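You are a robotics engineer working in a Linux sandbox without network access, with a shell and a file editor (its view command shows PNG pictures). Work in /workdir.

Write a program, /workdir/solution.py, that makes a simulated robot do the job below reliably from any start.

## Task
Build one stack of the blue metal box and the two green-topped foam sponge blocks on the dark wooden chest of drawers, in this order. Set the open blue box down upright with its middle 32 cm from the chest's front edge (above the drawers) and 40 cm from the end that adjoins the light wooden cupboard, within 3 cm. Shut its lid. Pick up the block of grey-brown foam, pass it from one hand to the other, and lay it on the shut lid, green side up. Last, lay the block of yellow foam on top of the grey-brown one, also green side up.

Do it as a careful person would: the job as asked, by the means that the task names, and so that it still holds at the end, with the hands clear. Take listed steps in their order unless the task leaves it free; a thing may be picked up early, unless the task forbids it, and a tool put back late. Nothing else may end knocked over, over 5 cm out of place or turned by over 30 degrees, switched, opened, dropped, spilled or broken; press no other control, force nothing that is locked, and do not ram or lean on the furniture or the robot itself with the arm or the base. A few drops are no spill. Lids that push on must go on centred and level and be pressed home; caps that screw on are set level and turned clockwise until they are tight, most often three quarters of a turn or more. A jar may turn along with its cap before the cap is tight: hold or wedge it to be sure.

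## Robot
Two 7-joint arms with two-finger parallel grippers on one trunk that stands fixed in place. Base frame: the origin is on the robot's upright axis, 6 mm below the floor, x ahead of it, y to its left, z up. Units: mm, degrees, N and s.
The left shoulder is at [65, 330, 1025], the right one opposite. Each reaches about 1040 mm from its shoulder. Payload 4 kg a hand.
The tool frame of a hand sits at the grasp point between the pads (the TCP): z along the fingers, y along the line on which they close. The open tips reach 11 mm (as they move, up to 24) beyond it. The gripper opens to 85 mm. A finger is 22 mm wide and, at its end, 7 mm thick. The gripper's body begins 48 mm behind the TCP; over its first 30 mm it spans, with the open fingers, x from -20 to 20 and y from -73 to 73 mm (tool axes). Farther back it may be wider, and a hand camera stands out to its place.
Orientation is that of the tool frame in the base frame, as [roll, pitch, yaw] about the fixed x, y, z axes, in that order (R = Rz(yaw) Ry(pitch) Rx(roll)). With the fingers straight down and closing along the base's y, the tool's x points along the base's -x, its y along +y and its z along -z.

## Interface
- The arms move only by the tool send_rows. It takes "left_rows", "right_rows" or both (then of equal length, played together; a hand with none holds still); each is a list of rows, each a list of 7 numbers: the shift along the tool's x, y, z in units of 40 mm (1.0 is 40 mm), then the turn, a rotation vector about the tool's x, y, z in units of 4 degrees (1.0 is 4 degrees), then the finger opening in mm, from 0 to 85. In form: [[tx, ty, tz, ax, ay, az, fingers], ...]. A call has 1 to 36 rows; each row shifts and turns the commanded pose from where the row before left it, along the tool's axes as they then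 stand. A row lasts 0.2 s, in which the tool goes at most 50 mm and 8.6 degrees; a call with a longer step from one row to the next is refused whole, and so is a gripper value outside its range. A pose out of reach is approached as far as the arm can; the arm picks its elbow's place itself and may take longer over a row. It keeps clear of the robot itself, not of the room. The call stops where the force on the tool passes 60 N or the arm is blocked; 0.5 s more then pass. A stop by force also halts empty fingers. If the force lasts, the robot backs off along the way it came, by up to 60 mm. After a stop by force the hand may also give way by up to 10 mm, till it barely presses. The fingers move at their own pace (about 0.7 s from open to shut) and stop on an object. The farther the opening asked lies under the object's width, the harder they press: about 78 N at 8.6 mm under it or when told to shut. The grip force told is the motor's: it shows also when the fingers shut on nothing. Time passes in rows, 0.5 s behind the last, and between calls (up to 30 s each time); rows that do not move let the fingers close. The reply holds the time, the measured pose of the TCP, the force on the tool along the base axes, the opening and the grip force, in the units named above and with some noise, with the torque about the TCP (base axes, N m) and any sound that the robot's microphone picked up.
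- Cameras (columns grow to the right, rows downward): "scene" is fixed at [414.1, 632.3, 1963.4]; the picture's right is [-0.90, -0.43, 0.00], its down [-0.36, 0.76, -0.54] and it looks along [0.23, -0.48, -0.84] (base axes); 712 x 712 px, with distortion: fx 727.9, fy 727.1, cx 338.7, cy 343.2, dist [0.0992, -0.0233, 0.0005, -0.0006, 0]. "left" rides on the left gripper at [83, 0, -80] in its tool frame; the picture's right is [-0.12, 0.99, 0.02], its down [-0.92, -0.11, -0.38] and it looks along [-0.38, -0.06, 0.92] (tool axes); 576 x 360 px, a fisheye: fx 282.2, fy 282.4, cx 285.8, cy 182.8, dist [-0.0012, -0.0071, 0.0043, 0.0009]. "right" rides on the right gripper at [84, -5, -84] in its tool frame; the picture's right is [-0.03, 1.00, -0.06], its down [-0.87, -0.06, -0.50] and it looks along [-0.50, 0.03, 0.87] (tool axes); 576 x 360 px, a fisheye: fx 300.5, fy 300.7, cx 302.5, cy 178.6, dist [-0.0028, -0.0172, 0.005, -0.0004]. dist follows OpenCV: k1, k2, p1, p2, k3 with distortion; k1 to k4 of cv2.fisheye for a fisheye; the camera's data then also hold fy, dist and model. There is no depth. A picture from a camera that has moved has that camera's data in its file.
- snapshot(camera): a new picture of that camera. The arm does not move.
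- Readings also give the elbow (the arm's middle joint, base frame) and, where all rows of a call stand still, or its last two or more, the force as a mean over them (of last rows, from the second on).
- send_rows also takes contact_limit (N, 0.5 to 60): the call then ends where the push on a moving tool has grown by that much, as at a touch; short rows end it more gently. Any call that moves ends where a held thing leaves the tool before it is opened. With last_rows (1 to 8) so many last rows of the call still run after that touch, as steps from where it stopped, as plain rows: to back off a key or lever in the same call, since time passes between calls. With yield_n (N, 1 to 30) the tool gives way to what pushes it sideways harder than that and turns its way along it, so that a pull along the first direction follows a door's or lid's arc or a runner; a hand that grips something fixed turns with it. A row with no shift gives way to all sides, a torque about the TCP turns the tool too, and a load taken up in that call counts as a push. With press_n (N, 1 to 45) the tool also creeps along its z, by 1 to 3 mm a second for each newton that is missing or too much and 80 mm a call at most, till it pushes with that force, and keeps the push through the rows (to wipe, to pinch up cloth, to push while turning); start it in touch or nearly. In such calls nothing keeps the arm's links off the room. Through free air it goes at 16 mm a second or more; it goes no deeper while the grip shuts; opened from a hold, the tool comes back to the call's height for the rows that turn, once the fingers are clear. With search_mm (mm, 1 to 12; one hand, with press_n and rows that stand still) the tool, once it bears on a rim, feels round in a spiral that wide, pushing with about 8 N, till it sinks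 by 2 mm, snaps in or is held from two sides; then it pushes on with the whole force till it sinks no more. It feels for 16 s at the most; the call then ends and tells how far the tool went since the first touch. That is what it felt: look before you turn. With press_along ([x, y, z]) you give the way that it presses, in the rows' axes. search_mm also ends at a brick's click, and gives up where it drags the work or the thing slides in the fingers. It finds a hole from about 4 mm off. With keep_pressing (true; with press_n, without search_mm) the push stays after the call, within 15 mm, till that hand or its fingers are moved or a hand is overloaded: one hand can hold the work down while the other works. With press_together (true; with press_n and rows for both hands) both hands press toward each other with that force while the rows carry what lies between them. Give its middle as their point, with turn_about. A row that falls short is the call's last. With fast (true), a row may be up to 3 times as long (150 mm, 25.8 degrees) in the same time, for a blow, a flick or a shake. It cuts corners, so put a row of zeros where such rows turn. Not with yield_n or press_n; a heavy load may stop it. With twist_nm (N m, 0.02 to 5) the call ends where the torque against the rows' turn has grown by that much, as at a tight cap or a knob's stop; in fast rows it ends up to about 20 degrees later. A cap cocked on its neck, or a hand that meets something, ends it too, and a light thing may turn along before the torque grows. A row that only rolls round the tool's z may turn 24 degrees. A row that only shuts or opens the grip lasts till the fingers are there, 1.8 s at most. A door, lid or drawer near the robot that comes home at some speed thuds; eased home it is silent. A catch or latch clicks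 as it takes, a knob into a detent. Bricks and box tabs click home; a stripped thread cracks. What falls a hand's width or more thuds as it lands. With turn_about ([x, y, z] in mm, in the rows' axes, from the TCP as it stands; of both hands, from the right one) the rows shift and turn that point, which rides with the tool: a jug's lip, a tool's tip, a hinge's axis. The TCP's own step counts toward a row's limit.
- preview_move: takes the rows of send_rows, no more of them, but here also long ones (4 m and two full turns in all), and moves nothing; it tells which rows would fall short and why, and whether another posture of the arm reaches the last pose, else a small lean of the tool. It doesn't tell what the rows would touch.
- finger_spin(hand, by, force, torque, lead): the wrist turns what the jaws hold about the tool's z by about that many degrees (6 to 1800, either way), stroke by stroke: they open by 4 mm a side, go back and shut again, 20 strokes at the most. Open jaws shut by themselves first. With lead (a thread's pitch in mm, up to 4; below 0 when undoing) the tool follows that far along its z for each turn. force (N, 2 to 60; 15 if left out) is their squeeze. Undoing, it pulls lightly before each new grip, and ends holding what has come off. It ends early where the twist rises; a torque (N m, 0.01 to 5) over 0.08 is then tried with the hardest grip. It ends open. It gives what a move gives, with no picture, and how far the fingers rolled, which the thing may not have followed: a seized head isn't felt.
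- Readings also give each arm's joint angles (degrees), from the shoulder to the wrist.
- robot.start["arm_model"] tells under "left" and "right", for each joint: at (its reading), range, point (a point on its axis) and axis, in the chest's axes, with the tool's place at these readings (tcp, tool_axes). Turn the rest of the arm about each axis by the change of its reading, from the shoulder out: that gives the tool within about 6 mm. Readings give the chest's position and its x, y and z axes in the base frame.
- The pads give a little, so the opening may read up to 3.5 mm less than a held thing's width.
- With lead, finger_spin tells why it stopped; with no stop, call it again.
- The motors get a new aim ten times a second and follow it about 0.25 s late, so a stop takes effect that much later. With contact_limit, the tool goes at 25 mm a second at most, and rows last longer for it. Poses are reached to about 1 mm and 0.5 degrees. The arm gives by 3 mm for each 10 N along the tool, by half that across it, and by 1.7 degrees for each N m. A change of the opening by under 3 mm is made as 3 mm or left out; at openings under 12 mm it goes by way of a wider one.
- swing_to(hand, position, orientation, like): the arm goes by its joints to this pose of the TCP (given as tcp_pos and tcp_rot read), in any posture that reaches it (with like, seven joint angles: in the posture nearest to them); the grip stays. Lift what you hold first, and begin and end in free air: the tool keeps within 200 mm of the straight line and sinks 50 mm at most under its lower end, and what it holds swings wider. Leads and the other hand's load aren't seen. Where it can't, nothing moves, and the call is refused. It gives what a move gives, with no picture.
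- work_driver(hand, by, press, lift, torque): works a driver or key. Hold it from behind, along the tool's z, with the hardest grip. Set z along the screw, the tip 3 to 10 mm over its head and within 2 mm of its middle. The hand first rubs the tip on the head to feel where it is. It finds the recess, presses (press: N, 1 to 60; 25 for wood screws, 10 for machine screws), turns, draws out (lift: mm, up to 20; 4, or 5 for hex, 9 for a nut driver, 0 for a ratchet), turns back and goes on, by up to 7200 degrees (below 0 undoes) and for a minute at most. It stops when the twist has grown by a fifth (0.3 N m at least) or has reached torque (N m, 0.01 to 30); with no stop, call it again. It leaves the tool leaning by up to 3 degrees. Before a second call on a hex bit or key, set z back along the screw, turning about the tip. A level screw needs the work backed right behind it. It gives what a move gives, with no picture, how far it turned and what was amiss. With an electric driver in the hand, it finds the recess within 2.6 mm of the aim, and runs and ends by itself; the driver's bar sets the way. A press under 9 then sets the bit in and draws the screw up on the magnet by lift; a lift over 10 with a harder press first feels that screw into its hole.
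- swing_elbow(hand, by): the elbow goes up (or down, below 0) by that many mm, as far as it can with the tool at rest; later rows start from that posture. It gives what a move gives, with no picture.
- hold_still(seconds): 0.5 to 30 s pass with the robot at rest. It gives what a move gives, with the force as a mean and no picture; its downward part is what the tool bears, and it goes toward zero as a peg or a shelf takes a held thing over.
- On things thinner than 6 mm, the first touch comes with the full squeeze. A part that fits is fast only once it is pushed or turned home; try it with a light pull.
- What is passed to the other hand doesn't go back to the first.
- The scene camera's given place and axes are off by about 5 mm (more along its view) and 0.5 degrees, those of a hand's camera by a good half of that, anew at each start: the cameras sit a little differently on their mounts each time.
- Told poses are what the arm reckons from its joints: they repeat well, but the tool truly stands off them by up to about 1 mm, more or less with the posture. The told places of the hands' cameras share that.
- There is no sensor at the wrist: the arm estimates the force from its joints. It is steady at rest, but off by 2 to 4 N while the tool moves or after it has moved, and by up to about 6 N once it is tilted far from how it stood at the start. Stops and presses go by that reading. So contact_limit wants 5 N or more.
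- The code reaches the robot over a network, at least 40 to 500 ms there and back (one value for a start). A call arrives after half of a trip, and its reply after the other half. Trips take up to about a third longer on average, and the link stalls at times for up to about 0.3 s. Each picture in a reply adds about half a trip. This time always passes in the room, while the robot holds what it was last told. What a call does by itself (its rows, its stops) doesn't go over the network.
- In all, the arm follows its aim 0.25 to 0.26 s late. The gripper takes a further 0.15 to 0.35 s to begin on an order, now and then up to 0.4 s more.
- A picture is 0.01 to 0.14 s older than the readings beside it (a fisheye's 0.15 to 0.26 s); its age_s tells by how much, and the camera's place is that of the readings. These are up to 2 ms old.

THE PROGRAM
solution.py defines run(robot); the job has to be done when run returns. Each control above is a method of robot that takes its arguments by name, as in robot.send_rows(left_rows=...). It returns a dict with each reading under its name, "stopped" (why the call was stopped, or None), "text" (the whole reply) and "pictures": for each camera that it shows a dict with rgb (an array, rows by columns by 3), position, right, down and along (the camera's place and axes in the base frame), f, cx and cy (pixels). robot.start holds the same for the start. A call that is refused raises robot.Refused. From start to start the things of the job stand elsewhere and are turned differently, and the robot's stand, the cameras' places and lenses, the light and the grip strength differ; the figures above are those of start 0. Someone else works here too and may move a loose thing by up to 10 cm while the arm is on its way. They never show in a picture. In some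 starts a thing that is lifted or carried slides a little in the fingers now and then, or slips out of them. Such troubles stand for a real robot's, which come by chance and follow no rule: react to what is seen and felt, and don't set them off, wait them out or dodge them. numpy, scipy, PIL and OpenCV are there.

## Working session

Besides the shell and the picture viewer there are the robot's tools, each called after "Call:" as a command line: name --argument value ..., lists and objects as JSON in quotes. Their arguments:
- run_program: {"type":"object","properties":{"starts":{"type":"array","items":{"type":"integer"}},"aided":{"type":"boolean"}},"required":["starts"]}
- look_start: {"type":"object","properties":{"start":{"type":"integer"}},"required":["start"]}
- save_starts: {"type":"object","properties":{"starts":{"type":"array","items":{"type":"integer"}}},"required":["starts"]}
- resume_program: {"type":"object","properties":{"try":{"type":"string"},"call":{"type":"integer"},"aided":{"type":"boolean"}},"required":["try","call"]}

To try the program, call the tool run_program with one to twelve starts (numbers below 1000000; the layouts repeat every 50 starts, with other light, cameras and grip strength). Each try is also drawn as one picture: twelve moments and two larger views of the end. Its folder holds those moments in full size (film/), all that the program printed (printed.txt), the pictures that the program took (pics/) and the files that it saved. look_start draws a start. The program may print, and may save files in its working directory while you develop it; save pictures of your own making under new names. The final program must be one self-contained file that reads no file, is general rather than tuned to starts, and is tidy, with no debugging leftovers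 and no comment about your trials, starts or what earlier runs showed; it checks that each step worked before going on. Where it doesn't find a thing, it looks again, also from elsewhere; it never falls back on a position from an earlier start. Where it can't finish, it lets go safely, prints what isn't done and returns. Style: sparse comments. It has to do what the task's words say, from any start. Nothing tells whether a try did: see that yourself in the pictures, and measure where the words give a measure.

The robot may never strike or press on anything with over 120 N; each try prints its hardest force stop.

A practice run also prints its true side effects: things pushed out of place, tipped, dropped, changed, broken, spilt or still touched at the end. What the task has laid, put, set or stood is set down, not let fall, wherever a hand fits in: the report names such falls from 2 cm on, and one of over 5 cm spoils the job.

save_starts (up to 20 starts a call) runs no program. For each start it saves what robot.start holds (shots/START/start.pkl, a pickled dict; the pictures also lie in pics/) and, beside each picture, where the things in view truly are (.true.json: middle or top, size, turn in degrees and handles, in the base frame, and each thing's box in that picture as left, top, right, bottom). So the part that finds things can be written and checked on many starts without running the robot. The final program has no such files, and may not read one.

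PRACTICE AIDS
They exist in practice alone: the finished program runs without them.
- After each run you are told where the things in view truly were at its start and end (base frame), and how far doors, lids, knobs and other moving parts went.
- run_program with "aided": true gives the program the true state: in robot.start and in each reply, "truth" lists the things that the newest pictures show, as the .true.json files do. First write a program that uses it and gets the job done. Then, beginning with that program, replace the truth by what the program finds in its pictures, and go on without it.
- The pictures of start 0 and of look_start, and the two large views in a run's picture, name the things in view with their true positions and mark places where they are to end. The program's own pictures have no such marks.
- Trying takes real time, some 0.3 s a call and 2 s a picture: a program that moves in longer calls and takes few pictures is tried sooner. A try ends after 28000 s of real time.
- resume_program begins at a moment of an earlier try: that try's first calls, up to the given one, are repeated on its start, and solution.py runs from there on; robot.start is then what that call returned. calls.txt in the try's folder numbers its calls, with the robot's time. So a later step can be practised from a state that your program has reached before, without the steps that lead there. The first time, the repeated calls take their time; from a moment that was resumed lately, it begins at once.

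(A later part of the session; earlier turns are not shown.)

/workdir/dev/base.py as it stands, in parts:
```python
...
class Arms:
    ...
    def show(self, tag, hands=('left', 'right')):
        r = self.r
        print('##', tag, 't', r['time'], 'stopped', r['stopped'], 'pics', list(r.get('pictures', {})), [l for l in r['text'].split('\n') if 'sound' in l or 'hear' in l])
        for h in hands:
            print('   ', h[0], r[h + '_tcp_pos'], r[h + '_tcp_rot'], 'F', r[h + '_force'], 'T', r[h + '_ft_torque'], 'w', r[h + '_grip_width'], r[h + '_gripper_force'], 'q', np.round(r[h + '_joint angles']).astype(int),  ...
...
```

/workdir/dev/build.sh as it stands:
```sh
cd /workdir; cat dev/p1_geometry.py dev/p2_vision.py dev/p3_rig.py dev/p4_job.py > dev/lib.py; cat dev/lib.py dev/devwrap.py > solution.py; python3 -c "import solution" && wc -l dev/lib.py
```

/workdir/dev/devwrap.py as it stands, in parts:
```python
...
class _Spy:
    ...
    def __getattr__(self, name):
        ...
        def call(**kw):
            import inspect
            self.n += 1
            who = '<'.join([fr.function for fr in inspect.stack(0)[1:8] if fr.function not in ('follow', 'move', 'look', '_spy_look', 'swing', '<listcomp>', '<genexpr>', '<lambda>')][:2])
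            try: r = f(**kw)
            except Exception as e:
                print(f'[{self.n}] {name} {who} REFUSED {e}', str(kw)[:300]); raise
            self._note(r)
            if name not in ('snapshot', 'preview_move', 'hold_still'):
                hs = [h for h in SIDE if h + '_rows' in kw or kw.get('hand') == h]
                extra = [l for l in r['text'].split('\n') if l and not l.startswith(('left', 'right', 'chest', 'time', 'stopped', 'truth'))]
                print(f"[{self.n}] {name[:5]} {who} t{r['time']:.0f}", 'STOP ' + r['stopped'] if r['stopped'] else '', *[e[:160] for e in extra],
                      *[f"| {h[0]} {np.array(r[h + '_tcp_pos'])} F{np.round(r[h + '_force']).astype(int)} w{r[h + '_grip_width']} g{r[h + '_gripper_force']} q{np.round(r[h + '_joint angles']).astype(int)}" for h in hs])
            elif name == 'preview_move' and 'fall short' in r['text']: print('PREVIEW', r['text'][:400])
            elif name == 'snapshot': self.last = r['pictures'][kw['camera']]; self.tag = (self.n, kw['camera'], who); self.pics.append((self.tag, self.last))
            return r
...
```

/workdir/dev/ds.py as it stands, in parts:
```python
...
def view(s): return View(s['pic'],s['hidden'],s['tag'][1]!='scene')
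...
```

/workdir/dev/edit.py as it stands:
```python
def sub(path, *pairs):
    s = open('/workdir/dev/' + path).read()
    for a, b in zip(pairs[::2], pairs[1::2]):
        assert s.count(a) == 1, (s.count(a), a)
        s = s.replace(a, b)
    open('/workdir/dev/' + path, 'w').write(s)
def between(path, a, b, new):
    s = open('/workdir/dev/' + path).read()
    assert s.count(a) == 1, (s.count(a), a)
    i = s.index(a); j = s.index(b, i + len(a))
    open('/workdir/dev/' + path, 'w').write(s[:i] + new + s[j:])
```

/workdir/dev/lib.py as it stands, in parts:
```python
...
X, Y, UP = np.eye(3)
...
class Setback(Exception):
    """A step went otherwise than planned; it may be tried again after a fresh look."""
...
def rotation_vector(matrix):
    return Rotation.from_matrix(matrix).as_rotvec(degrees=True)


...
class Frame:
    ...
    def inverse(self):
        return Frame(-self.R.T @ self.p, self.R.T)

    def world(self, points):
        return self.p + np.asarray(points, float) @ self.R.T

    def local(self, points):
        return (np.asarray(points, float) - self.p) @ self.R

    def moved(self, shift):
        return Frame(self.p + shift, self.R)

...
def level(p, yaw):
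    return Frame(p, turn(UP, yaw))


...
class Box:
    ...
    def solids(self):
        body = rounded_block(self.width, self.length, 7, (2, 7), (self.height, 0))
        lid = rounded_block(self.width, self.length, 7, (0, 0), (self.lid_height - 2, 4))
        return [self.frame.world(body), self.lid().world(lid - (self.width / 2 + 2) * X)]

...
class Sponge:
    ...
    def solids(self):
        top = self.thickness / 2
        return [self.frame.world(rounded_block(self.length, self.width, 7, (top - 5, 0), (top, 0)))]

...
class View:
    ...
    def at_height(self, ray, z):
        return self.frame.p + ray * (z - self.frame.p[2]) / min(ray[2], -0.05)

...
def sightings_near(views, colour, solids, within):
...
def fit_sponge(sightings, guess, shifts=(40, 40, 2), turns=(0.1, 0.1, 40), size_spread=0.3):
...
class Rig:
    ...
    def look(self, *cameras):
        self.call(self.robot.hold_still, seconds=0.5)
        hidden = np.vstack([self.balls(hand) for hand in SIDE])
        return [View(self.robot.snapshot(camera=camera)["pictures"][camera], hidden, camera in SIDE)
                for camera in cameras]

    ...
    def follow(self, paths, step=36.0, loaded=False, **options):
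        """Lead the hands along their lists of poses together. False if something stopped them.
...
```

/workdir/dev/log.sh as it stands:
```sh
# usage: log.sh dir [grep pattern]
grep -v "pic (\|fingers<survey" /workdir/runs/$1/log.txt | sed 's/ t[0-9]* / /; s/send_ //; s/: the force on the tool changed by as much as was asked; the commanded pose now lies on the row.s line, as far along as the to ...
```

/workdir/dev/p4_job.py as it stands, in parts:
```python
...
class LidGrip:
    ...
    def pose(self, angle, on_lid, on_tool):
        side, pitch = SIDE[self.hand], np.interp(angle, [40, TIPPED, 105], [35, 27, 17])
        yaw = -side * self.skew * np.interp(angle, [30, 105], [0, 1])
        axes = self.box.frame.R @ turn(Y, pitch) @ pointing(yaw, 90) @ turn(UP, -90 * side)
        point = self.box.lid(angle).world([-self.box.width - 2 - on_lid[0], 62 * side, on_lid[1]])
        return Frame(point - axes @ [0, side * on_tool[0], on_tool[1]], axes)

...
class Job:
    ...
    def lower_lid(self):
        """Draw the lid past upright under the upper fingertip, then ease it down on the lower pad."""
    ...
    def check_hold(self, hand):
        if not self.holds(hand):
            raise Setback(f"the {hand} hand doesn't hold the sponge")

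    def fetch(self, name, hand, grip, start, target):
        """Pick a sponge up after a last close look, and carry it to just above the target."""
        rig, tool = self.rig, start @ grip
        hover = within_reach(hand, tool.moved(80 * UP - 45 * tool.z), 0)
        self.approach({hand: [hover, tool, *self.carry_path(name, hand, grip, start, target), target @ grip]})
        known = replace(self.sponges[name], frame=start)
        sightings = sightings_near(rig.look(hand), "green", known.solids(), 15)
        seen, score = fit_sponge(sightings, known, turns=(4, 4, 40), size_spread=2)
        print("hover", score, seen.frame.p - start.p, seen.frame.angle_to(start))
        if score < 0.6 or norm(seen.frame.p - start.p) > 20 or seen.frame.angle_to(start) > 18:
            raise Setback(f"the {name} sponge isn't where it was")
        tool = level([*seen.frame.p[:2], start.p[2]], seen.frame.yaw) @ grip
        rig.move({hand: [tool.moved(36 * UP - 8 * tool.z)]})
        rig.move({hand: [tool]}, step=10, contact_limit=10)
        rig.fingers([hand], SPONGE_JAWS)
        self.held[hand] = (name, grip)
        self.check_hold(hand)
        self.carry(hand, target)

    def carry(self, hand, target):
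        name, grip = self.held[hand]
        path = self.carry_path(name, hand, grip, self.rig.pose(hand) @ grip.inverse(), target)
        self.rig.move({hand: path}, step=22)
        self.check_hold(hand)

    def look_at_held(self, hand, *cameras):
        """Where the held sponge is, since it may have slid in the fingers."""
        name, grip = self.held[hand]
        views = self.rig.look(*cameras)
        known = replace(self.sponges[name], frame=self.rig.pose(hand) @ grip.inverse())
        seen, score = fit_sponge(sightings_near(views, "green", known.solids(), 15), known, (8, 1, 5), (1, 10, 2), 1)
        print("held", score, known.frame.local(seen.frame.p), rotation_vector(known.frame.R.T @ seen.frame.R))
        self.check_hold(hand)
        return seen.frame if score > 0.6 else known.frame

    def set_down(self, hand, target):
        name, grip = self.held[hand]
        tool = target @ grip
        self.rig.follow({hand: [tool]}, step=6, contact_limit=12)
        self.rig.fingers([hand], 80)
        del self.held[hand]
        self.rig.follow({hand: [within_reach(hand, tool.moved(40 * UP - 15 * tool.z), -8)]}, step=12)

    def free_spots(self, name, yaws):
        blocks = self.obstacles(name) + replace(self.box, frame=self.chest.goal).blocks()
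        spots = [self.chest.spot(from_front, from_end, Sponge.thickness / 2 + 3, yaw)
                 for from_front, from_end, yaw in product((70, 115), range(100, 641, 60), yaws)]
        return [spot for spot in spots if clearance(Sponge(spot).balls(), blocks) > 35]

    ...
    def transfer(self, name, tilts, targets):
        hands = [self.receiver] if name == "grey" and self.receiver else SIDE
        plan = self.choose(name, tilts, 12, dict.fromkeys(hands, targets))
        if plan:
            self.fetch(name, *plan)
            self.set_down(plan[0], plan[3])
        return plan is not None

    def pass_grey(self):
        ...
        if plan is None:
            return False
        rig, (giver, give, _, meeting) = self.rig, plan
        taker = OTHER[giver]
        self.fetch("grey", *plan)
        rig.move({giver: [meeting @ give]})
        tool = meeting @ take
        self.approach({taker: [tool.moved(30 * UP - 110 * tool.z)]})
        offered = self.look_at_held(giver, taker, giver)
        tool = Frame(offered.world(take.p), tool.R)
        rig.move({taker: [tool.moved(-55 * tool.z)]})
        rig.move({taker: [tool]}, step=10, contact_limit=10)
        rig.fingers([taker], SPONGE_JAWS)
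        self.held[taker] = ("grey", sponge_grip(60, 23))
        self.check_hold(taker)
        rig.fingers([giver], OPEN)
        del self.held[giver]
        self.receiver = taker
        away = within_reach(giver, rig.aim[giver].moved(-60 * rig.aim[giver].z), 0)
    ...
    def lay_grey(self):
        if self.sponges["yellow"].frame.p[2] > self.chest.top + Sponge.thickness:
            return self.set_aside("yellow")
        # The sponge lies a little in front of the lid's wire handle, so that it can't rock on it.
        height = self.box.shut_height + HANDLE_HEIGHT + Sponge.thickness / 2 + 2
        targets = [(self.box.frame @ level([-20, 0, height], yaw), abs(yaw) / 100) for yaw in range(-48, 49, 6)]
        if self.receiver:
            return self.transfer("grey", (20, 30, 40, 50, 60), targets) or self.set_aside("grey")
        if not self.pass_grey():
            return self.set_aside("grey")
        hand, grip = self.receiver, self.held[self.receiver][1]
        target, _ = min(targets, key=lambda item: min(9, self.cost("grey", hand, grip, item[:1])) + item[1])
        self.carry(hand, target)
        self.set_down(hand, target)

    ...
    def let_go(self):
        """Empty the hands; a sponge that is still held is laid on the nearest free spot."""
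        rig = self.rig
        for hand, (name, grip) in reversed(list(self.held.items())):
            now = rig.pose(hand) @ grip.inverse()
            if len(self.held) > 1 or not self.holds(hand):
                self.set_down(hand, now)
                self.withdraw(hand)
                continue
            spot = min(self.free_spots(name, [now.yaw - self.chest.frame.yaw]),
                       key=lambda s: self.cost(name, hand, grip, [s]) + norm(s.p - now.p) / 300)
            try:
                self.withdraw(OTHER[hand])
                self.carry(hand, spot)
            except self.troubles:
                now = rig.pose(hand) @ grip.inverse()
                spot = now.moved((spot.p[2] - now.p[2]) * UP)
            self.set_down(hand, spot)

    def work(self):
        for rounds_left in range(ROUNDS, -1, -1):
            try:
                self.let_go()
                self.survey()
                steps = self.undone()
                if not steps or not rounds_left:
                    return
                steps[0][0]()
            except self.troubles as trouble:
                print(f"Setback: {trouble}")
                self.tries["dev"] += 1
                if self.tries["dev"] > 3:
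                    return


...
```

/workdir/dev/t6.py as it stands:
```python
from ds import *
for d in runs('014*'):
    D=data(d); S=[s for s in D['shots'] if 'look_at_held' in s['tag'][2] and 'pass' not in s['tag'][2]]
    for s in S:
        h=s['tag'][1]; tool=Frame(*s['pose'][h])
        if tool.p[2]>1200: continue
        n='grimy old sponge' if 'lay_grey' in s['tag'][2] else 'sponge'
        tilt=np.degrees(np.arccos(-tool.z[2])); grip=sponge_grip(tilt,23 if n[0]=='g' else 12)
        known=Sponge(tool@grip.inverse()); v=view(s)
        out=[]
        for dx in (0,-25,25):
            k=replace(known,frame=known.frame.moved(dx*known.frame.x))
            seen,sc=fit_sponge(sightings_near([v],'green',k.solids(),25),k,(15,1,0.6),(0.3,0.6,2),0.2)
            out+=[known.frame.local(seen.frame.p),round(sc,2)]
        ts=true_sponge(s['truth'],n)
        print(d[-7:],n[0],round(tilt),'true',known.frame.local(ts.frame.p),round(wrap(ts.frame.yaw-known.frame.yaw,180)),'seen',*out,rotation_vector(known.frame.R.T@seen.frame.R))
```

```bash
cd /workdir/dev && python3 - <<'E'
s=open('t6.py').read()
i=s.index('        out=[]'); j=s.index('        ts=')
s=s[:i]+'''        sg=sightings_near([v],'green',known.solids(),25)[0]
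        P=known.frame.local([v.at_height(r,known.frame.p[2]+13) for b in sg.blobs for r in b.outline]); out=[round(np.percentile(P[:,0],92)-45.5,1)]; seen=known
'''+s[j:]
exec(s)
E
```

```text
_start3 g 60 true [ 6.3  0.3 -3.9] 1 seen 10.2 [0. 0. 0.]
_start3 s 60 true [ 7.1 -0.2 -7.1] -1 seen 6.6 [0. 0. 0.]
_start4 g 60 true [ 9.1  0.  -0.9] 2 seen 12.1 [0. 0. 0.]
_start4 s 0 true [-1.6  0.4 -5.5] -1 seen 2.7 [0. 0. 0.]
_start4 s 30 true [ 0.6 -0.  -5.5] 0 seen 2.1 [0. 0. 0.]
start10 g 60 true [  3.8  -0.8 -11.3] -1 seen 1.3 [0. 0. 0.]
start10 s 0 true [-6.9  1.2 -5.4] 1 seen 1.0 [0. 0. 0.]
start10 s 60 true [ 3.9 -0.3 -7.8] 0 seen 3.0 [0. 0. 0.]
start18 g 60 true [ 8.5 -0.2 -4.2] 0 seen 12.4 [0. 0. 0.]
start18 s 40 true [ 7.6 -0.4 -5.9] -1 seen 7.7 [0. 0. 0.]
```

```bash
cd /workdir/dev && python3 - <<'E'
from edit import *
import re
between('p4_job.py','    def look_at_held(self, hand, *cameras):','    def set_down(','''    def look_at_held(self, hand, *cameras):
        """The held sponge as it was gripped, and its sightings; it may have slid in the fingers since."""
        name, grip = self.held[hand]
        views = self.rig.look(*cameras)
        self.check_hold(hand)
        sponge = replace(self.sponges[name], frame=self.rig.pose(hand) @ grip.inverse())
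        return sponge, sightings_near(views, "green", sponge.solids(), 20)

    def lay(self, hand, target):
        sponge, sightings = self.look_at_held(hand, hand)
        for sighting in sightings:
            outline = [sighting.view.at_height(ray, sponge.frame.p[2] + 13) for ray in sighting.blobs[0].outline]
            slid = np.percentile(sponge.frame.local(outline)[:, 0], 92) - sponge.length / 2
            target = target.moved(-np.clip(slid, -25, 25) * target.x)
        self.set_down(hand, target)

''')
sub('p4_job.py','''        offered = self.look_at_held(giver, taker, giver)
        tool = Frame(offered.world(take.p), tool.R)
''','''        gripped, sightings = self.look_at_held(giver, taker, giver)
        offered, score = fit_sponge(sightings, gripped, (8, 1, 5), (1, 10, 2), 1)
        if score < 0.5:
            raise Setback("the sponge isn't seen in the giving hand")
        tool = Frame(offered.frame.world(take.p), tool.R)
''','''            self.set_down(plan[0], plan[3])''','''            self.lay(plan[0], plan[3])''',
'''        self.carry(hand, target)
        self.set_down(hand, target)''','''        self.carry(hand, target)
        self.lay(hand, target)''',
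'level([-20, 0, height], yaw)','level([-18, 0, height], yaw)',
'''        self.rig.follow({hand: [tool]}, step=6, contact_limit=12)''','''        self.rig.follow({hand: [tool.moved(10 * UP), tool]}, step=6, contact_limit=12)''',
'''                self.tries["dev"] += 1
                if self.tries["dev"] > 3:
                    return
''','',
'''            spot = min(self.free_spots(name, [now.yaw - self.chest.frame.yaw]),
''','''            spot = min(self.free_spots(name, [now.yaw - self.chest.frame.yaw]), default=self.sponges[name].frame,
''')
s=open('p4_job.py').read()
s=re.sub(r'^ *print\("(  look again|felt|box|sponge|end|lid gap|choice|hover)[^\n]*\n','',s,flags=re.M)
open('p4_job.py','w').write(s)
s=open('devwrap.py').read()
s+='''
    def _wrap(cls, name, show):
        f = getattr(cls, name) if cls else globals()[name]
        def g(*a, **k):
            try: r = f(*a, **k)
            except Setback as e:
                if name.startswith(('find', 'measure')): print('look again', name, e)
                raise
            m = show(r, *a, **k)
            if m: print(m)
            return r
        setattr(cls, name, g) if cls else globals().__setitem__(name, g)
    _wrap(Job, 'choose', lambda r, j, n, *a: f'choice {n} ' + (f'{r[0]} t{np.degrees(np.arcsin(r[1].z[0])) * np.sign(r[1].x[0]):.0f} {r[2].yaw:.0f}>{r[3].yaw:.0f}' if r else 'none'))
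    _wrap(Job, 'find_box', lambda *a: 0); _wrap(Job, 'measure_chest', lambda *a: 0); _wrap(Job, 'find_sponges', lambda *a: 0)
    _wrap(None, 'fit_box', lambda r, v, g, **k: f'fitbox {r[1]:.2f} {r[0].frame.p - g.frame.p} {r[0].angle:.0f}')
    _wrap(None, 'fit_sponge', lambda r, s, g, *a, **k: (a[:1] != ((40, 40, 3),)) and f'fitsponge {r[1]:.2f} {g.frame.local(r[0].frame.p)} {rotation_vector(g.frame.R.T @ r[0].frame.R)}')
    _wrap(None, 'yellowness', lambda r, s, g: f'colour {r} {g.frame.p} {len(s)}')
    ROUNDS = 11
'''
s=s.replace("'<genexpr>', '<lambda>')","'<genexpr>', '<lambda>', 'call', 'g')")
open('devwrap.py','w').write(s)
E
grep -n "print" p*.py; cd ..; sh dev/build.sh; cat > dev/brief.sh <<'E'
# usage: brief.sh run-prefix : the notable lines of each log
for d in /workdir/runs/$1*; do echo -n "$(basename $d): "; grep -h "^choice\|Setback\|look again\|heard\|REFUSED\|PREVIEW\|STOP" $d/log.txt | grep -v "feel_top\|lower_lid.*STOP" | sed 's/ t[0-9]* / /; s/send_ //; s/ | [lr] \[.*//; s/: the force on the tool changed.*got/ touch/; s/; the commanded.*//; s/  */ /g; s/choice //; s/lower_lid<shut_lid heard: //' | cut -c1-130 | tr '\n' ';'; echo " min fits: $(grep -h '^fitbox' $d/log.txt | cut -d' ' -f2 | sort | head -2 | tr '\n' ' ') / $(grep -h '^fitsponge' $d/log.txt | cut -d' ' -f2 | sort | head -1)"; done
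E
```

```text
p4_job.py:574:                print(f"Setback: {trouble}")
p4_job.py:581:    print("Not done: " + "; ".join(words) + "." if words else "Done: the stack stands at its place.")
1258 dev/lib.py
```

Call:
run_program --starts '[50,51,52,55,57,58,59,61,62,63,64,66]' --aided true

```text
start 50: the program ran to its end; ended at 255 s after 119 calls; force stops 0; side effects: none; picture: runs/017_start50/film.png
truly, at the start (base frame, mm): cash box middle [734.0, 264.0, 909.0], turned -88.0 degrees; packing chest top top [762.0, -33.0, 882.0], turned -84.0 degrees; cash box lid middle [865.0, 270.0, 1018.0], turned to 105.0 degrees (shut 0.0, open 105.0); grimy old sponge middle [538.0, 39.0, 899.0]; sponge middle [512.0, 254.0, 899.0]
truly, at the end (base frame, mm): cash box middle [810.0, 67.0, 909.0], turned -84.0 degrees; packing chest top top [762.0, -33.0, 882.0], turned -84.0 degrees; cash box lid middle [807.0, 67.0, 959.0], turned to -0.0 degrees (shut 0.0, open 105.0); grimy old sponge middle [785.0, 70.0, 987.0]; sponge middle [776.0, 76.0, 1019.0]
truly, parts that move: cash box lid turns from 0 (shut) to 105 (open) degrees: 105 at the start, -0 to 105 on the way, -0 at the end; desk fan vanes turns from 0 (shut) to 180 (open) degrees: 0 at the start, 0 to 0 on the way, 0 at the end; cash box lock turns from 0 (shut) to 90 (open) degrees: -0 at the start, -0 to -0 on the way, -0 at the end; desk fan speed dial turns from 0 (shut) to 120 (open) degrees: 0 at the start, 0 to 0 on the way, 0 at the end; top left packing chest drawer slides from 0 (shut) to 421 (open) mm: 0 at the start, 0 to 0 on the way, 0 at the end; top right packing chest drawer slides from 0 (shut) to 421 (open) mm: 0 at the start, 0 to 0 on the way, 0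 at the end; second left packing chest drawer slides from 0 (shut) to 421 (open) mm: -0 at the start, -0 to -0 on the way, -0 at the end
Done: the stack stands at its place.

start 51: the program ran to its end; ended at 250 s after 125 calls; force stops 0; side effects: none; picture: runs/017_start51/film.png
truly, at the start (base frame, mm): cash box middle [728.0, 169.0, 878.0], turned -74.0 degrees; packing chest top top [778.0, -143.0, 852.0], turned -87.0 degrees; cash box lid middle [854.0, 206.0, 987.0], turned to 105.0 degrees (shut 0.0, open 105.0); grimy old sponge middle [571.0, -235.0, 868.0]; sponge middle [597.0, -14.0, 868.0]; small brass cash box key middle [629.0, 140.0, 884.0], turned 16.0 degrees
truly, at the end (base frame, mm): cash box middle [837.0, -59.0, 878.0], turned -87.0 degrees; packing chest top top [778.0, -143.0, 852.0], turned -87.0 degrees; cash box lid middle [835.0, -59.0, 927.0], turned to -0.0 degrees (shut 0.0, open 105.0); grimy old sponge middle [814.0, -61.0, 954.0]; sponge middle [811.0, -62.0, 986.0]
truly, parts that move: cash box lid turns from 0 (shut) to 105 (open) degrees: 105 at the start, -0 to 105 on the way, -0 at the end; cash box lock turns from 0 (shut) to 90 (open) degrees: -0 at the start, -0 to -0 on the way, -0 at the end; desk fan vanes turns from 0 (shut) to 180 (open) degrees: 0 at the start, 0 to 0 on the way, 0 at the end; desk fan speed dial turns from 0 (shut) to 120 (open) degrees: 0 at the start, 0 to 0 on the way, 0 at the end; top left packing chest drawer slides from 0 (shut) to 413 (open) mm: 0 at the start, 0 to 0 on the way, 0 at the end; top right packing chest drawer slides from 0 (shut) to 413 (open) mm: 0 at the start, 0 to 0 on the way, 0 at the end; second left packing chest drawer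 slides from 0 (shut) to 413 (open) mm: 0 at the start, 0 to 0 on the way, 0 at the end; second right packing chest drawer slides from 0 (shut) to 413 (open) mm: 0 at the start, 0 to 0 on the way, 0 at the end
Done: the stack stands at its place.

start 52: the program ran to its end; ended at 264 s after 126 calls; force stops 0; side effects: none; picture: runs/017_start52/film.png
truly, at the start (base frame, mm): cash box middle [814.0, 117.0, 878.0], turned -83.0 degrees; packing chest top top [764.0, -210.0, 852.0], turned -96.0 degrees; cash box lid middle [944.0, 134.0, 987.0], turned to 105.0 degrees (shut 0.0, open 105.0); grimy old sponge middle [520.0, -356.0, 868.0]; sponge middle [613.0, 57.0, 868.0]
truly, at the end (base frame, mm): cash box middle [835.0, -136.0, 878.0], turned -95.0 degrees; packing chest top top [764.0, -210.0, 852.0], turned -96.0 degrees; cash box lid middle [833.0, -135.0, 927.0], turned to -0.0 degrees (shut 0.0, open 105.0); grimy old sponge middle [815.0, -136.0, 955.0]; sponge middle [813.0, -132.0, 987.0]; desk fan vanes middle [777.0, -516.0, 1126.0], turned to 0.0 degrees (shut 0.0, open 180.0)
truly, parts that move: cash box lid turns from 0 (shut) to 105 (open) degrees: 105 at the start, -0 to 105 on the way, -0 at the end; desk fan vanes turns from 0 (shut) to 180 (open) degrees: 0 at the start, 0 to 0 on the way, 0 at the end; cash box lock turns from 0 (shut) to 90 (open) degrees: 0 at the start, 0 to 0 on the way, -0 at the end; desk fan speed dial turns from 0 (shut) to 120 (open) degrees: 0 at the start, 0 to 0 on the way, 0 at the end; top right packing chest drawer slides from 0 (shut) to 413 (open) mm: 0 at the start, 0 to 0 on the way, 0 at the end; second right packing chest drawer slides from 0 (shut) to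 413 (open) mm: 0 at the start, 0 to 0 on the way, 0 at the end; top left packing chest drawer slides from 0 (shut) to 413 (open) mm: 0 at the start, 0 to 0 on the way, 0 at the end; second left packing chest drawer slides from 0 (shut) to 413 (open) mm: 0 at the start, 0 to 0 on the way, 0 at the end
Setback: the way planned is out of reach
Done: the stack stands at its place.

start 55: the program ran to its end; ended at 265 s after 119 calls; force stops 0; side effects: none; picture: runs/017_start55/film.png
truly, at the start (base frame, mm): cash box middle [839.0, 88.0, 879.0], turned -98.0 degrees; packing chest top top [801.0, -202.0, 853.0], turned -95.0 degrees; cash box lid middle [968.0, 70.0, 987.0], turned to 105.0 degrees (shut 0.0, open 105.0); grimy old sponge middle [585.0, -320.0, 869.0]; sponge middle [672.0, 3.0, 869.0]
truly, at the end (base frame, mm): cash box middle [871.0, -123.0, 879.0], turned -95.0 degrees; packing chest top top [801.0, -202.0, 853.0], turned -95.0 degrees; cash box lid middle [868.0, -123.0, 929.0], turned to -0.0 degrees (shut 0.0, open 105.0); grimy old sponge middle [851.0, -124.0, 957.0]; sponge middle [852.0, -121.0, 990.0]; desk fan vanes middle [827.0, -512.0, 1107.0], turned to 0.0 degrees (shut 0.0, open 180.0)
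truly, parts that move: cash box lid turns from 0 (shut) to 105 (open) degrees: 105 at the start, -0 to 105 on the way, -0 at the end; cash box lock turns from 0 (shut) to 90 (open) degrees: -0 at the start, -0 to -0 on the way, -0 at the end; desk fan vanes turns from 0 (shut) to 180 (open) degrees: 0 at the start, 0 to 0 on the way, 0 at the end; desk fan speed dial turns from 0 (shut) to 120 (open) degrees: 0 at the start, 0 to 0 on the way, 0 at the end; top left packing chest drawer slides from 0 (shut) to 413 (open) mm: 0 at the start, 0 to 0 on the way, 0 at the end; top right packing chest drawer slides from 0 (shut) to 413 (open) mm: 0 at the start, 0 to 0 on the way, 0 at the end; second right packing chest drawer slides from 0 (shut) to 413 (open) mm: 0 at the start, 0 to 0 on the way, 0 at the end; second left packing chest drawer slides from 0 (shut) to 413 (open) mm: 0 at the start, 0 to 0 on the way, 0 at the end
Done: the stack stands at its place.

start 57: the program ran to its end; ended at 249 s after 120 calls; force stops 0; side effects: none; picture: runs/017_start57/film.png
truly, at the start (base frame, mm): cash box middle [784.0, 261.0, 891.0], turned -89.0 degrees; packing chest top top [792.0, -55.0, 865.0], turned -84.0 degrees; cash box lid middle [915.0, 264.0, 999.0], turned to 105.0 degrees (shut 0.0, open 105.0); grimy old sponge middle [640.0, -105.0, 881.0]; sponge middle [552.0, 257.0, 881.0]
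truly, at the end (base frame, mm): cash box middle [846.0, 37.0, 891.0], turned -84.0 degrees; packing chest top top [792.0, -55.0, 865.0], turned -84.0 degrees; cash box lid middle [844.0, 36.0, 941.0], turned to -0.0 degrees (shut 0.0, open 105.0); grimy old sponge middle [823.0, 35.0, 968.0]; sponge middle [818.0, 32.0, 1000.0]
truly, parts that move: cash box lid turns from 0 (shut) to 105 (open) degrees: 105 at the start, -0 to 105 on the way, -0 at the end; cash box lock turns from 0 (shut) to 90 (open) degrees: -0 at the start, -0 to -0 on the way, -0 at the end; desk fan vanes turns from 0 (shut) to 180 (open) degrees: 0 at the start, 0 to 0 on the way, 0 at the end; desk fan speed dial turns from 0 (shut) to 120 (open) degrees: 0 at the start, 0 to 0 on the way, 0 at the end; top left packing chest drawer slides from 0 (shut) to 413 (open) mm: 0 at the start, 0 to 0 on the way, 0 at the end; top right packing chest drawer slides from 0 (shut) to 413 (open) mm: 0 at the start, 0 to 0 on the way, 0 at the end; second right packing chest drawer slides from 0 (shut) to 413 (open) mm: 0 at the start, 0 to 0 on the way, 0 at the end; second left packing chest drawer slides from 0 (shut) to 413 (open) mm: 0 at the start, 0 to 0 on the way, 0 at the end
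Setback: it found no way there; nothing moved
Done: the stack stands at its place.

start 58: the program ran to its end; ended at 309 s after 131 calls; force stops 0; side effects: none; picture: runs/017_start58/film.png
truly, at the start (base frame, mm): cash box middle [782.0, 49.0, 878.0], turned -90.0 degrees; packing chest top top [777.0, -255.0, 852.0], turned -96.0 degrees; cash box lid middle [913.0, 49.0, 986.0], turned to 105.0 degrees (shut 0.0, open 105.0); grimy old sponge middle [580.0, -524.0, 868.0]; sponge middle [616.0, 124.0, 868.0]
truly, at the end (base frame, mm): cash box middle [842.0, -182.0, 878.0], turned -97.0 degrees; packing chest top top [777.0, -255.0, 852.0], turned -96.0 degrees; cash box lid middle [840.0, -182.0, 927.0], turned to -0.0 degrees (shut 0.0, open 105.0); grimy old sponge middle [820.0, -185.0, 955.0]; sponge middle [809.0, -182.0, 986.0]
truly, parts that move: cash box lid turns from 0 (shut) to 105 (open) degrees: 105 at the start, -0 to 105 on the way, -0 at the end; cash box lock turns from 0 (shut) to 90 (open) degrees: -0 at the start, -0 to -0 on the way, -0 at the end; desk fan vanes turns from 0 (shut) to 180 (open) degrees: 0 at the start, 0 to 0 on the way, 0 at the end; desk fan speed dial turns from 0 (shut) to 120 (open) degrees: 0 at the start, 0 to 0 on the way, 0 at the end; top left packing chest drawer slides from 0 (shut) to 413 (open) mm: 0 at the start, 0 to 0 on the way, 0 at the end; top right packing chest drawer slides from 0 (shut) to 413 (open) mm: 0 at the start, 0 to 0 on the way, 0 at the end; second right packing chest drawer slides from 0 (shut) to 413 (open) mm: 0 at the start, 0 to 0 on the way, 0 at the end; second left packing chest drawer slides from 0 (shut) to 413 (open) mm: 0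 at the start, 0 to 0 on the way, 0 at the end
Setback: the right hand didn't get to its aim
Done: the stack stands at its place.

start 59: the program ran to its end; ended at 354 s after 138 calls; force stops 0; side effects: old sponge went back to the first hand; picture: runs/017_start59/film.png
truly, at the start (base frame, mm): cash box middle [777.0, 215.0, 882.0], turned -91.0 degrees; packing chest top top [789.0, -81.0, 855.0], turned -91.0 degrees; cash box lid middle [907.0, 213.0, 990.0], turned to 105.0 degrees (shut 0.0, open 105.0); grimy old sponge middle [590.0, -271.0, 871.0]; sponge middle [598.0, 348.0, 871.0]
truly, at the end (base frame, mm): cash box middle [848.0, 2.0, 882.0], turned -91.0 degrees; packing chest top top [789.0, -81.0, 855.0], turned -91.0 degrees; cash box lid middle [845.0, 2.0, 932.0], turned to -0.0 degrees (shut 0.0, open 105.0); grimy old sponge middle [821.0, -1.0, 960.0]; sponge middle [823.0, -1.0, 992.0]; desk fan vanes middle [824.0, -383.0, 1135.0], turned to 0.0 degrees (shut 0.0, open 180.0)
truly, parts that move: cash box lid turns from 0 (shut) to 105 (open) degrees: 105 at the start, -0 to 105 on the way, -0 at the end; desk fan vanes turns from 0 (shut) to 180 (open) degrees: 0 at the start, 0 to 0 on the way, 0 at the end; cash box lock turns from 0 (shut) to 90 (open) degrees: -0 at the start, -0 to -0 on the way, -0 at the end; desk fan speed dial turns from 0 (shut) to 120 (open) degrees: 0 at the start, 0 to 0 on the way, 0 at the end; top left packing chest drawer slides from 0 (shut) to 413 (open) mm: 0 at the start, 0 to 0 on the way, 0 at the end; second left packing chest drawer slides from 0 (shut) to 413 (open) mm: 0 at the start, 0 to 0 on the way, 0 at the end; top right packing chest drawer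 slides from 0 (shut) to 413 (open) mm: 0 at the start, 0 to 0 on the way, 0 at the end; second right packing chest drawer slides from 0 (shut) to 413 (open) mm: 0 at the start, 0 to 0 on the way, 0 at the end
Setback: the left hand didn't get to its aim
Done: the stack stands at its place.

start 61: the program ran to its end; ended at 254 s after 119 calls; force stops 0; side effects: none; picture: runs/017_start61/film.png
truly, at the start (base frame, mm): cash box middle [818.0, 156.0, 880.0], turned -88.0 degrees; packing chest top top [775.0, -145.0, 854.0], turned -93.0 degrees; cash box lid middle [947.0, 160.0, 987.0], turned to 105.0 degrees (shut 0.0, open 105.0); grimy old sponge middle [560.0, -109.0, 870.0]; sponge middle [603.0, 59.0, 870.0]
truly, at the end (base frame, mm): cash box middle [841.0, -70.0, 880.0], turned -93.0 degrees; packing chest top top [775.0, -145.0, 854.0], turned -93.0 degrees; cash box lid middle [838.0, -70.0, 929.0], turned to -0.0 degrees (shut 0.0, open 105.0); grimy old sponge middle [814.0, -68.0, 956.0]; sponge middle [808.0, -62.0, 987.0]; desk fan vanes middle [795.0, -446.0, 1140.0], turned to 0.0 degrees (shut 0.0, open 180.0)
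truly, parts that move: cash box lid turns from 0 (shut) to 105 (open) degrees: 105 at the start, -0 to 105 on the way, -0 at the end; desk fan vanes turns from 0 (shut) to 180 (open) degrees: 0 at the start, 0 to 0 on the way, 0 at the end; cash box lock turns from 0 (shut) to 90 (open) degrees: -0 at the start, -0 to -0 on the way, -0 at the end; desk fan speed dial turns from 0 (shut) to 120 (open) degrees: 0 at the start, 0 to 0 on the way, 0 at the end; top left packing chest drawer slides from 0 (shut) to 413 (open) mm: 0 at the start, 0 to 0 on the way, 0 at the end; top right packing chest drawer slides from 0 (shut) to 413 (open) mm: 0 at the start, 0 to 0 on the way, 0 at the end; second right packing chest drawer slides from 0 (shut) to 413 (open) mm: 0 at the start, 0 to 0 on the way, 0 at the end; second left packing chest drawer slides from 0 (shut) to 413 (open) mm: 0 at the start, 0 to 0 on the way, 0 at the end
Done: the stack stands at its place.

start 62: the program ran to its end; ended at 268 s after 119 calls; force stops 0; side effects: none; picture: runs/017_start62/film.png
truly, at the start (base frame, mm): cash box middle [760.0, 85.0, 877.0], turned -107.0 degrees; packing chest top top [783.0, -223.0, 850.0], turned -94.0 degrees; cash box lid middle [883.0, 49.0, 983.0], turned to 105.0 degrees (shut 0.0, open 105.0); grimy old sponge middle [661.0, -91.0, 866.0]; sponge middle [564.0, 14.0, 866.0]; small brass cash box key middle [664.0, 114.0, 883.0], turned -17.0 degrees
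truly, at the end (base frame, mm): cash box middle [849.0, -145.0, 877.0], turned -94.0 degrees; packing chest top top [783.0, -223.0, 850.0], turned -94.0 degrees; cash box lid middle [847.0, -145.0, 927.0], turned to -0.0 degrees (shut 0.0, open 105.0); grimy old sponge middle [823.0, -145.0, 954.0]; sponge middle [819.0, -143.0, 986.0]
truly, parts that move: cash box lid turns from 0 (shut) to 105 (open) degrees: 105 at the start, -0 to 105 on the way, -0 at the end; cash box lock turns from 0 (shut) to 90 (open) degrees: -0 at the start, -0 to -0 on the way, -0 at the end; desk fan vanes turns from 0 (shut) to 180 (open) degrees: 0 at the start, 0 to 0 on the way, 0 at the end; desk fan speed dial turns from 0 (shut) to 120 (open) degrees: 0 at the start, 0 to 0 on the way, 0 at the end; top left packing chest drawer slides from 0 (shut) to 413 (open) mm: 0 at the start, 0 to 0 on the way, 0 at the end; top right packing chest drawer slides from 0 (shut) to 413 (open) mm: 0 at the start, 0 to 0 on the way, 0 at the end; second left packing chest drawer slides from 0 (shut) to 413 (open) mm: 0 at the start, 0 to 0 on the way, 0 at the end
Done: the stack stands at its place.

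start 63: the program ran to its end; ended at 241 s after 119 calls; force stops 0; side effects: none; picture: runs/017_start63/film.png
truly, at the start (base frame, mm): cash box middle [840.0, 50.0, 910.0], turned -107.0 degrees; packing chest top top [779.0, -247.0, 884.0], turned -95.0 degrees; cash box lid middle [965.0, 12.0, 1019.0], turned to 105.0 degrees (shut 0.0, open 105.0); grimy old sponge middle [555.0, -423.0, 900.0]; sponge middle [588.0, 172.0, 900.0]
truly, at the end (base frame, mm): cash box middle [843.0, -163.0, 910.0], turned -95.0 degrees; packing chest top top [779.0, -247.0, 884.0], turned -95.0 degrees; cash box lid middle [841.0, -163.0, 961.0], turned to -0.0 degrees (shut 0.0, open 105.0); grimy old sponge middle [821.0, -168.0, 988.0]; sponge middle [811.0, -169.0, 1020.0]
truly, parts that move: cash box lid turns from 0 (shut) to 105 (open) degrees: 105 at the start, -0 to 105 on the way, -0 at the end; cash box lock turns from 0 (shut) to 90 (open) degrees: -0 at the start, -0 to -0 on the way, -0 at the end; desk fan vanes turns from 0 (shut) to 180 (open) degrees: 0 at the start, 0 to 0 on the way, 0 at the end; desk fan speed dial turns from 0 (shut) to 120 (open) degrees: 0 at the start, 0 to 0 on the way, 0 at the end; top left packing chest drawer slides from 0 (shut) to 420 (open) mm: 0 at the start, 0 to 0 on the way, 0 at the end; top right packing chest drawer slides from 0 (shut) to 420 (open) mm: 0 at the start, 0 to 0 on the way, 0 at the end; second right packing chest drawer slides from 0 (shut) to 420 (open) mm: 0 at the start, 0 to 0 on the way, 0 at the end; second left packing chest drawer slides from 0 (shut) to 420 (open) mm: 0 at the start, 0 to 0 on the way, 0 at the end
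Done: the stack stands at its place.

start 64: the program ran to its end; ended at 274 s after 131 calls; force stops 0; side effects: none; picture: runs/017_start64/film.png
truly, at the start (base frame, mm): cash box middle [772.0, 273.0, 877.0], turned -74.0 degrees; packing chest top top [742.0, -28.0, 850.0], turned -93.0 degrees; cash box lid middle [898.0, 310.0, 986.0], turned to 105.0 degrees (shut 0.0, open 105.0); grimy old sponge middle [522.0, -304.0, 867.0]; sponge middle [606.0, 207.0, 867.0]
truly, at the end (base frame, mm): cash box middle [806.0, 54.0, 877.0], turned -93.0 degrees; packing chest top top [742.0, -28.0, 850.0], turned -93.0 degrees; cash box lid middle [804.0, 54.0, 927.0], turned to -0.0 degrees (shut 0.0, open 105.0); grimy old sponge middle [789.0, 59.0, 955.0]; sponge middle [781.0, 64.0, 987.0]; desk fan vanes middle [768.0, -331.0, 1127.0], turned to 0.0 degrees (shut 0.0, open 180.0)
truly, parts that move: cash box lid turns from 0 (shut) to 105 (open) degrees: 105 at the start, -0 to 105 on the way, -0 at the end; desk fan vanes turns from 0 (shut) to 180 (open) degrees: 0 at the start, 0 to 0 on the way, 0 at the end; cash box lock turns from 0 (shut) to 90 (open) degrees: -0 at the start, -0 to -0 on the way, -0 at the end; desk fan speed dial turns from 0 (shut) to 120 (open) degrees: 0 at the start, 0 to 0 on the way, 0 at the end; top left packing chest drawer slides from 0 (shut) to 413 (open) mm: 0 at the start, 0 to 0 on the way, 0 at the end; top right packing chest drawer slides from 0 (shut) to 413 (open) mm: 0 at the start, 0 to 0 on the way, 0 at the end; second right packing chest drawer slides from 0 (shut) to 413 (open) mm: 0 at the start, 0 to 0 on the way, 0 at the end; second left packing chest drawer slides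 from 0 (shut) to 413 (open) mm: 0 at the start, 0 to 0 on the way, 0 at the end
Setback: the box isn't where it was
Done: the stack stands at its place.

start 66: the program ran to its end; ended at 253 s after 119 calls; force stops 0; side effects: none; picture: runs/017_start66/film.png
truly, at the start (base frame, mm): cash box middle [759.0, 229.0, 887.0], turned -80.0 degrees; packing chest top top [771.0, -85.0, 861.0], turned -87.0 degrees; cash box lid middle [889.0, 252.0, 997.0], turned to 105.0 degrees (shut 0.0, open 105.0); grimy old sponge middle [576.0, -249.0, 877.0]; sponge middle [582.0, 309.0, 877.0]
truly, at the end (base frame, mm): cash box middle [828.0, -6.0, 887.0], turned -87.0 degrees; packing chest top top [771.0, -85.0, 861.0], turned -87.0 degrees; cash box lid middle [826.0, -6.0, 937.0], turned to -0.0 degrees (shut 0.0, open 105.0); grimy old sponge middle [802.0, -7.0, 964.0]; sponge middle [795.0, -7.0, 996.0]
truly, parts that move: cash box lid turns from 0 (shut) to 105 (open) degrees: 105 at the start, -0 to 105 on the way, -0 at the end; desk fan vanes turns from 0 (shut) to 180 (open) degrees: 0 at the start, 0 to 0 on the way, 0 at the end; cash box lock turns from 0 (shut) to 90 (open) degrees: -0 at the start, -0 to -0 on the way, -0 at the end; desk fan speed dial turns from 0 (shut) to 120 (open) degrees: 0 at the start, 0 to 0 on the way, 0 at the end; top left packing chest drawer slides from 0 (shut) to 413 (open) mm: 0 at the start, 0 to 0 on the way, 0 at the end; top right packing chest drawer slides from 0 (shut) to 413 (open) mm: 0 at the start, 0 to 0 on the way, 0 at the end; second right packing chest drawer slides from 0 (shut) to 413 (open) mm: 0 at the start, 0 to 0 on the way, 0 at the end; second left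 packing chest drawer slides from 0 (shut) to 413 (open) mm: -0 at the start, -0 to -0 on the way, -0 at the end
Done: the stack stands at its place.
```

```bash
cd /workdir; sh dev/brief.sh 017; for s in 52 57 58 64; do echo "== $s"; sh dev/log.sh 017_start$s | grep -v "^colour\|^fitbox" | grep -B3 "^Setback" | cut -c1-200; done; grep -B4 "^Setback" runs/017_start64/log.txt | grep fitbox; grep REFUSED runs/017_start57/log.txt
```

```text
017_start50: [57] click;grey right 5>96;yellow left -27>7; min fits: 0.16 0.45  / 0.90
017_start51: look again find_sponges the two sponges aren't found;[59] click;look again find_sponges the two sponges aren't found;grey right t-20 -169>93;look again find_sponges the two sponges aren't found;yellow right 59>6; min fits: 0.00 0.48  / 0.97
017_start52: [57] click;grey right t-20 93>84;yellow right -41>-2;PREVIEW right hand would fall short: row 1, 2, 3, 4, 5 (row 1: the arm would meet the other arm; short by 47.0 mm and 0.0 degrees;;Setback: the way planned is out of reach;yellow left -41>-2; min fits: 0.00 0.33  / 0.88
017_start55: [57] click;grey right t-20 115>85;yellow left -51>-2; min fits: 0.00 0.37  / 0.91
017_start57: [2] swing_to withdraw<survey REFUSED it found no way there; nothing moved {'hand': 'left', 'position': [434.6240378960875, 247.777;Setback: it found no way there; nothing moved;[58] click;grey right t-20 68>96;yellow left 28>5; min fits: 0.00 0.42  / 0.89
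017_start58: [57] click;grey right t-20 67>83;yellow right -12>6;Setback: the right hand didn't get to its aim;yellow left -12>-14; min fits: 0.00 0.00  / 0.85
017_start59: [57] click;grey right t-20 42>89;yellow left 7>0;Setback: the left hand didn't get to its aim;[110] set_down<let_go STOP stopped in row 14 (left hand) touch;yellow right 2>9; min fits: 0.00 0.16  / 0.91
017_start61: [57] click;grey right t-20 141>87;yellow right 14>-4; min fits: 0.00 0.43  / 0.97
017_start62: [57] click;grey right t-20 75>86;yellow right 80>-4; min fits: 0.00 0.45  / 0.97
017_start63: [57] click;grey right t-20 93>85;yellow left -47>-5; min fits: 0.33 0.46  / 1.00
017_start64: Setback: the box isn't where it was;[69] click;grey right t-20 -160>87;yellow left -77>-4; min fits: 0.00 0.46  / 0.75
017_start66: [57] click;grey right t-20 111>93;yellow left 81>3; min fits: 0.00 0.44  / 0.93
== 52
choice yellow right -41>-2
[100] swing approach<fetch | r [ 537. 25.2 1141.4] F[ 0 -2 1] w85.3 g0.1 q[ 58 41 18 38 18 100 -81]
PREVIEW right hand would fall short: row 1, 2, 3, 4, 5 (row 1: the arm would meet the other arm; short by 47.0 mm and 0.0 degrees; another posture of the arm reaches the last pose)
Setback: the way planned is out of reach
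== 57
[1] swing withdraw<survey | r [ 434.3 -248.6 1237.5] F[3 3 1] w85.3 g0.0 q[ 35 -26 -1 118 47 43 -58]
[2] swing_to withdraw<survey REFUSED it found no way there; nothing moved {'hand': 'left', 'position': [434.6240378960875, 247.7778710835073, 1240.4050268358592], 'orientation': [180.0, -61.3723244028
Setback: it found no way there; nothing moved
== 58
[102] approach<fetch | r [ 594.1 132. 1000.1] F[ 1 0 -2] w85.1 g0.0 q[ 48 52 1 36 16 82 -60]
fitsponge 1.00 [-4.6 -0.7 2.1] [-1.3 0.8 -0.5]
[105] fetch<transfer | r [598.9 131.4 964.7] F[-3 -1 0] w85.1 g0.0 q[ 48 53 2 41 16 76 -62]
Setback: the right hand didn't get to its aim
== 64
[43] fingers<lower_lid | l [ 378. 284.6 1223.8] F[ 1 3 -1] w28.0 g0.0 q[ 33 -34 0 118 35 51 -44]
[44] swing approach<lower_lid | l [ 571. 128.7 1139.5] F[1 2 0] w28.0 g0.0 q[ 37 7 -4 125 -63 -41 -46]
[46] approach<lower_lid | l [ 868.7 112.7 1096.5] F[ 1 3 -1] w28.0 g0.0 q[ 26 41 8 79 -54 -18 -47]
Setback: the box isn't where it was
fitbox 0.68 [-19.3  -0.6  -0.2] 122
[2] swing_to withdraw<survey REFUSED it found no way there; nothing moved {'hand': 'left', 'position': [434.6240378960875, 247.7778710835073, 1240.4050268358592], 'orientation': [180.0, -61.372324402892595, 0.0], 'like': [38.775211277339395, -25.664895561854607, 0.07864692055247247, 118.50778607908518, 51.029099235003336, 44.936781848557516, -62.15694857843618]}
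```

```bash
cd /workdir && sh dev/log.sh 017_start59 | grep -v "^colour\|^fitbox" | sed -n '/^choice grey/,/^choice yellow/p' | cut -c1-170; sh dev/log.sh 017_start59 | grep -B3 -A8 "^Setback" | cut -c1-170
```

```text
choice grey right t-20 42>89
[65] swing approach<fetch | r [ 560.6 -295.4 1142.9] F[ 0 2 -1] w85.3 g0.1 q[ 20 16 36 75 -26 80 -123]
[67] approach<fetch | r [ 560. -295. 1001.3] F[ 0 1 -1] w85.3 g0.0 q[ 19 20 33 96 -32 58 -112]
fitsponge 1.00 [1.7 0.1 0.6] [ 0.3 0. -0.1]
[70] fetch<pass_grey | r [ 570.3 -285.9 924. ] F[1 0 1] w85.3 g0.1 q[ 18 27 30 102 -40 48 -104]
[71] fetch<pass_grey | r [ 572.9 -282.9 880.6] F[1 0 1] w85.3 g0.0 q[ 15 31 27 105 -46 42 -98]
[72] fingers<fetch | r [ 573.7 -283.3 882.9] F[-1 0 3] w42.8 g7.9 q[ 15 31 27 105 -46 42 -98]
[73] carry<fetch | r [627. -36.1 939. ] F[ 1 -1 0] w42.8 g6.8 q[ 26 45 17 63 -33 71 -95]
[74] pass_grey<lay_grey | r [627.6 -36.5 926.3] F[ 1 1 -2] w42.8 g6.4 q[ 26 46 16 65 -34 69 -94]
[75] swing approach<pass_grey | l [ 610.3 104.3 1142.7] F[ 2 2 -1] w85.3 g0.1 q[-16 38 -23 66 -47 81 98]
[77] approach<pass_grey | l [ 629.8 104. 1009.8] F[-1 1 1] w85.3 g0.1 q[-16 48 -23 73 -46 70 111]
fitsponge 0.91 [-0. 0.2 -7.8] [-0.2 -0.8 -0.3]
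[81] pass_grey<lay_grey | l [628.8 56.1 945.8] F[2 4 1] w85.3 g0.0 q[-12 53 -24 76 -48 61 116]
[82] pass_grey<lay_grey | l [628.9 8. 919.3] F[2 3 1] w85.3 g0.1 q[ -7 56 -24 77 -50 56 117]
[83] fingers<pass_grey | l [628.8 8.8 919. ] F[2 3 1] w42.4 g6.3 q[ -7 56 -24 77 -50 56 117]
[84] fingers<pass_grey | r [627.9 -36. 925.4] F[0 0 0] w84.8 g0.1 q[ 26 46 17 64 -34 69 -94]
[85] pass_grey<lay_grey | r [ 625.5 -186.9 1032.7] F[ 1 1 -2] w84.8 g0.1 q[ 12 37 18 61 -31 85 -86]
[86] withdraw<pass_grey | r [ 605.1 -194.9 1142.2] F[ 0 0 -1] w84.8 g0.0 q[ 10 34 18 46 -31 101 -92]
[87] swing withdraw<pass_grey | r [ 424. -248.5 1233.5] F[ 1 1 -1] w84.8 g0.0 q[ 34 -25 -1 114 38 48 -50]
[88] carry<lay_grey | l [809.1 3.9 986.7] F[-1 0 0] w42.4 g6.2 q[ 54 52 39 75 -153 -10 114]
[91] set_down<lay | l [800.3 3.8 972.7] F[0 1 1] w42.4 g6.4 q[ 56 53 42 77 -153 -8 112]
[92] fingers<set_down | l [800.3 4.1 972.4] F[0 1 1] w80.4 g0.0 q[ 56 53 42 77 -153 -8 112]
[93] set_down<lay | l [ 787.1 4.6 1018.9] F[1 0 0] w80.4 g0.1 q[ 55 47 39 78 -150 -13 113]
[94] withdraw<survey | l [ 608.2 7.3 1142.3] F[0 0 1] w80.4 g0.1 q[ 85 24 52 96 -136 -27 104]
[95] swing withdraw<survey | l [ 437.7 251.3 1233.4] F[ 0 -2 -1] w80.4 g0.1 q[ 40 -26 2 121 54 43 -64]
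survey: box err 3.2 angle 0.2 left 1 | goal [-2.1 4.2 -2.5] box [ 2.9 2.1 -2.6] true off [-2.5 4. ] lid -0.0 g [ 2 1 -3] y [-1 1 -2]
choice yellow left 7>0
[106] fetch<transfer | l [585.9 350.5 879.9] F[2 0 2] w85.3 g0.0 q[133 -47 112 129 -63 -48 73]
[107] fingers<fetch | l [586.1 350.1 882.6] F[ 0 -1 3] w43.3 g7.9 q[133 -47 112 129 -63 -48 74]
[108] carry<fetch | l [ 767.1 73.3 1023.8] F[1 0 0] w42.8 g6.6 q[175 -65 91 68 -77 -82 114]
Setback: the left hand didn't get to its aim
[109] carry<let_go | l [ 768.1 75.3 1030.3] F[ 1 0 -2] w42.8 g6.4 q[175 -64 91 67 -78 -82 115]
[110] set_down<let_go STOP stopped in row 14 (left hand) touch | l [768.5 74.9 965.7] F[0 1 4] w43.3 g8.5 q[174 -69 94 74 -73 -78 108]
[111] fingers<set_down | l [768.2 75. 964. ] F[0 1 2] w79.9 g0.2 q[174 -69 94 74 -74 -78 108]
[112] set_down<let_go | l [756.8 72.4 942.8] F[-1 0 12] w80.8 g5.0 q[173 -70 95 78 -72 -78 104]
[113] withdraw<survey | l [ 612.7 74.3 1134.4] F[0 1 0] w79.9 g0.0 q[170 -49 81 83 -91 -95 103]
[114] swing withdraw<survey | l [ 437.1 251.6 1232.7] F[ 1 -1 1] w79.9 g0.1 q[ 39 -26 1 121 54 42 -64]
fitbox 0.53 [22. 0.3 -0.3] 36
fitbox 0.54 [ 57.7 -17.5 -0.3] 36
```

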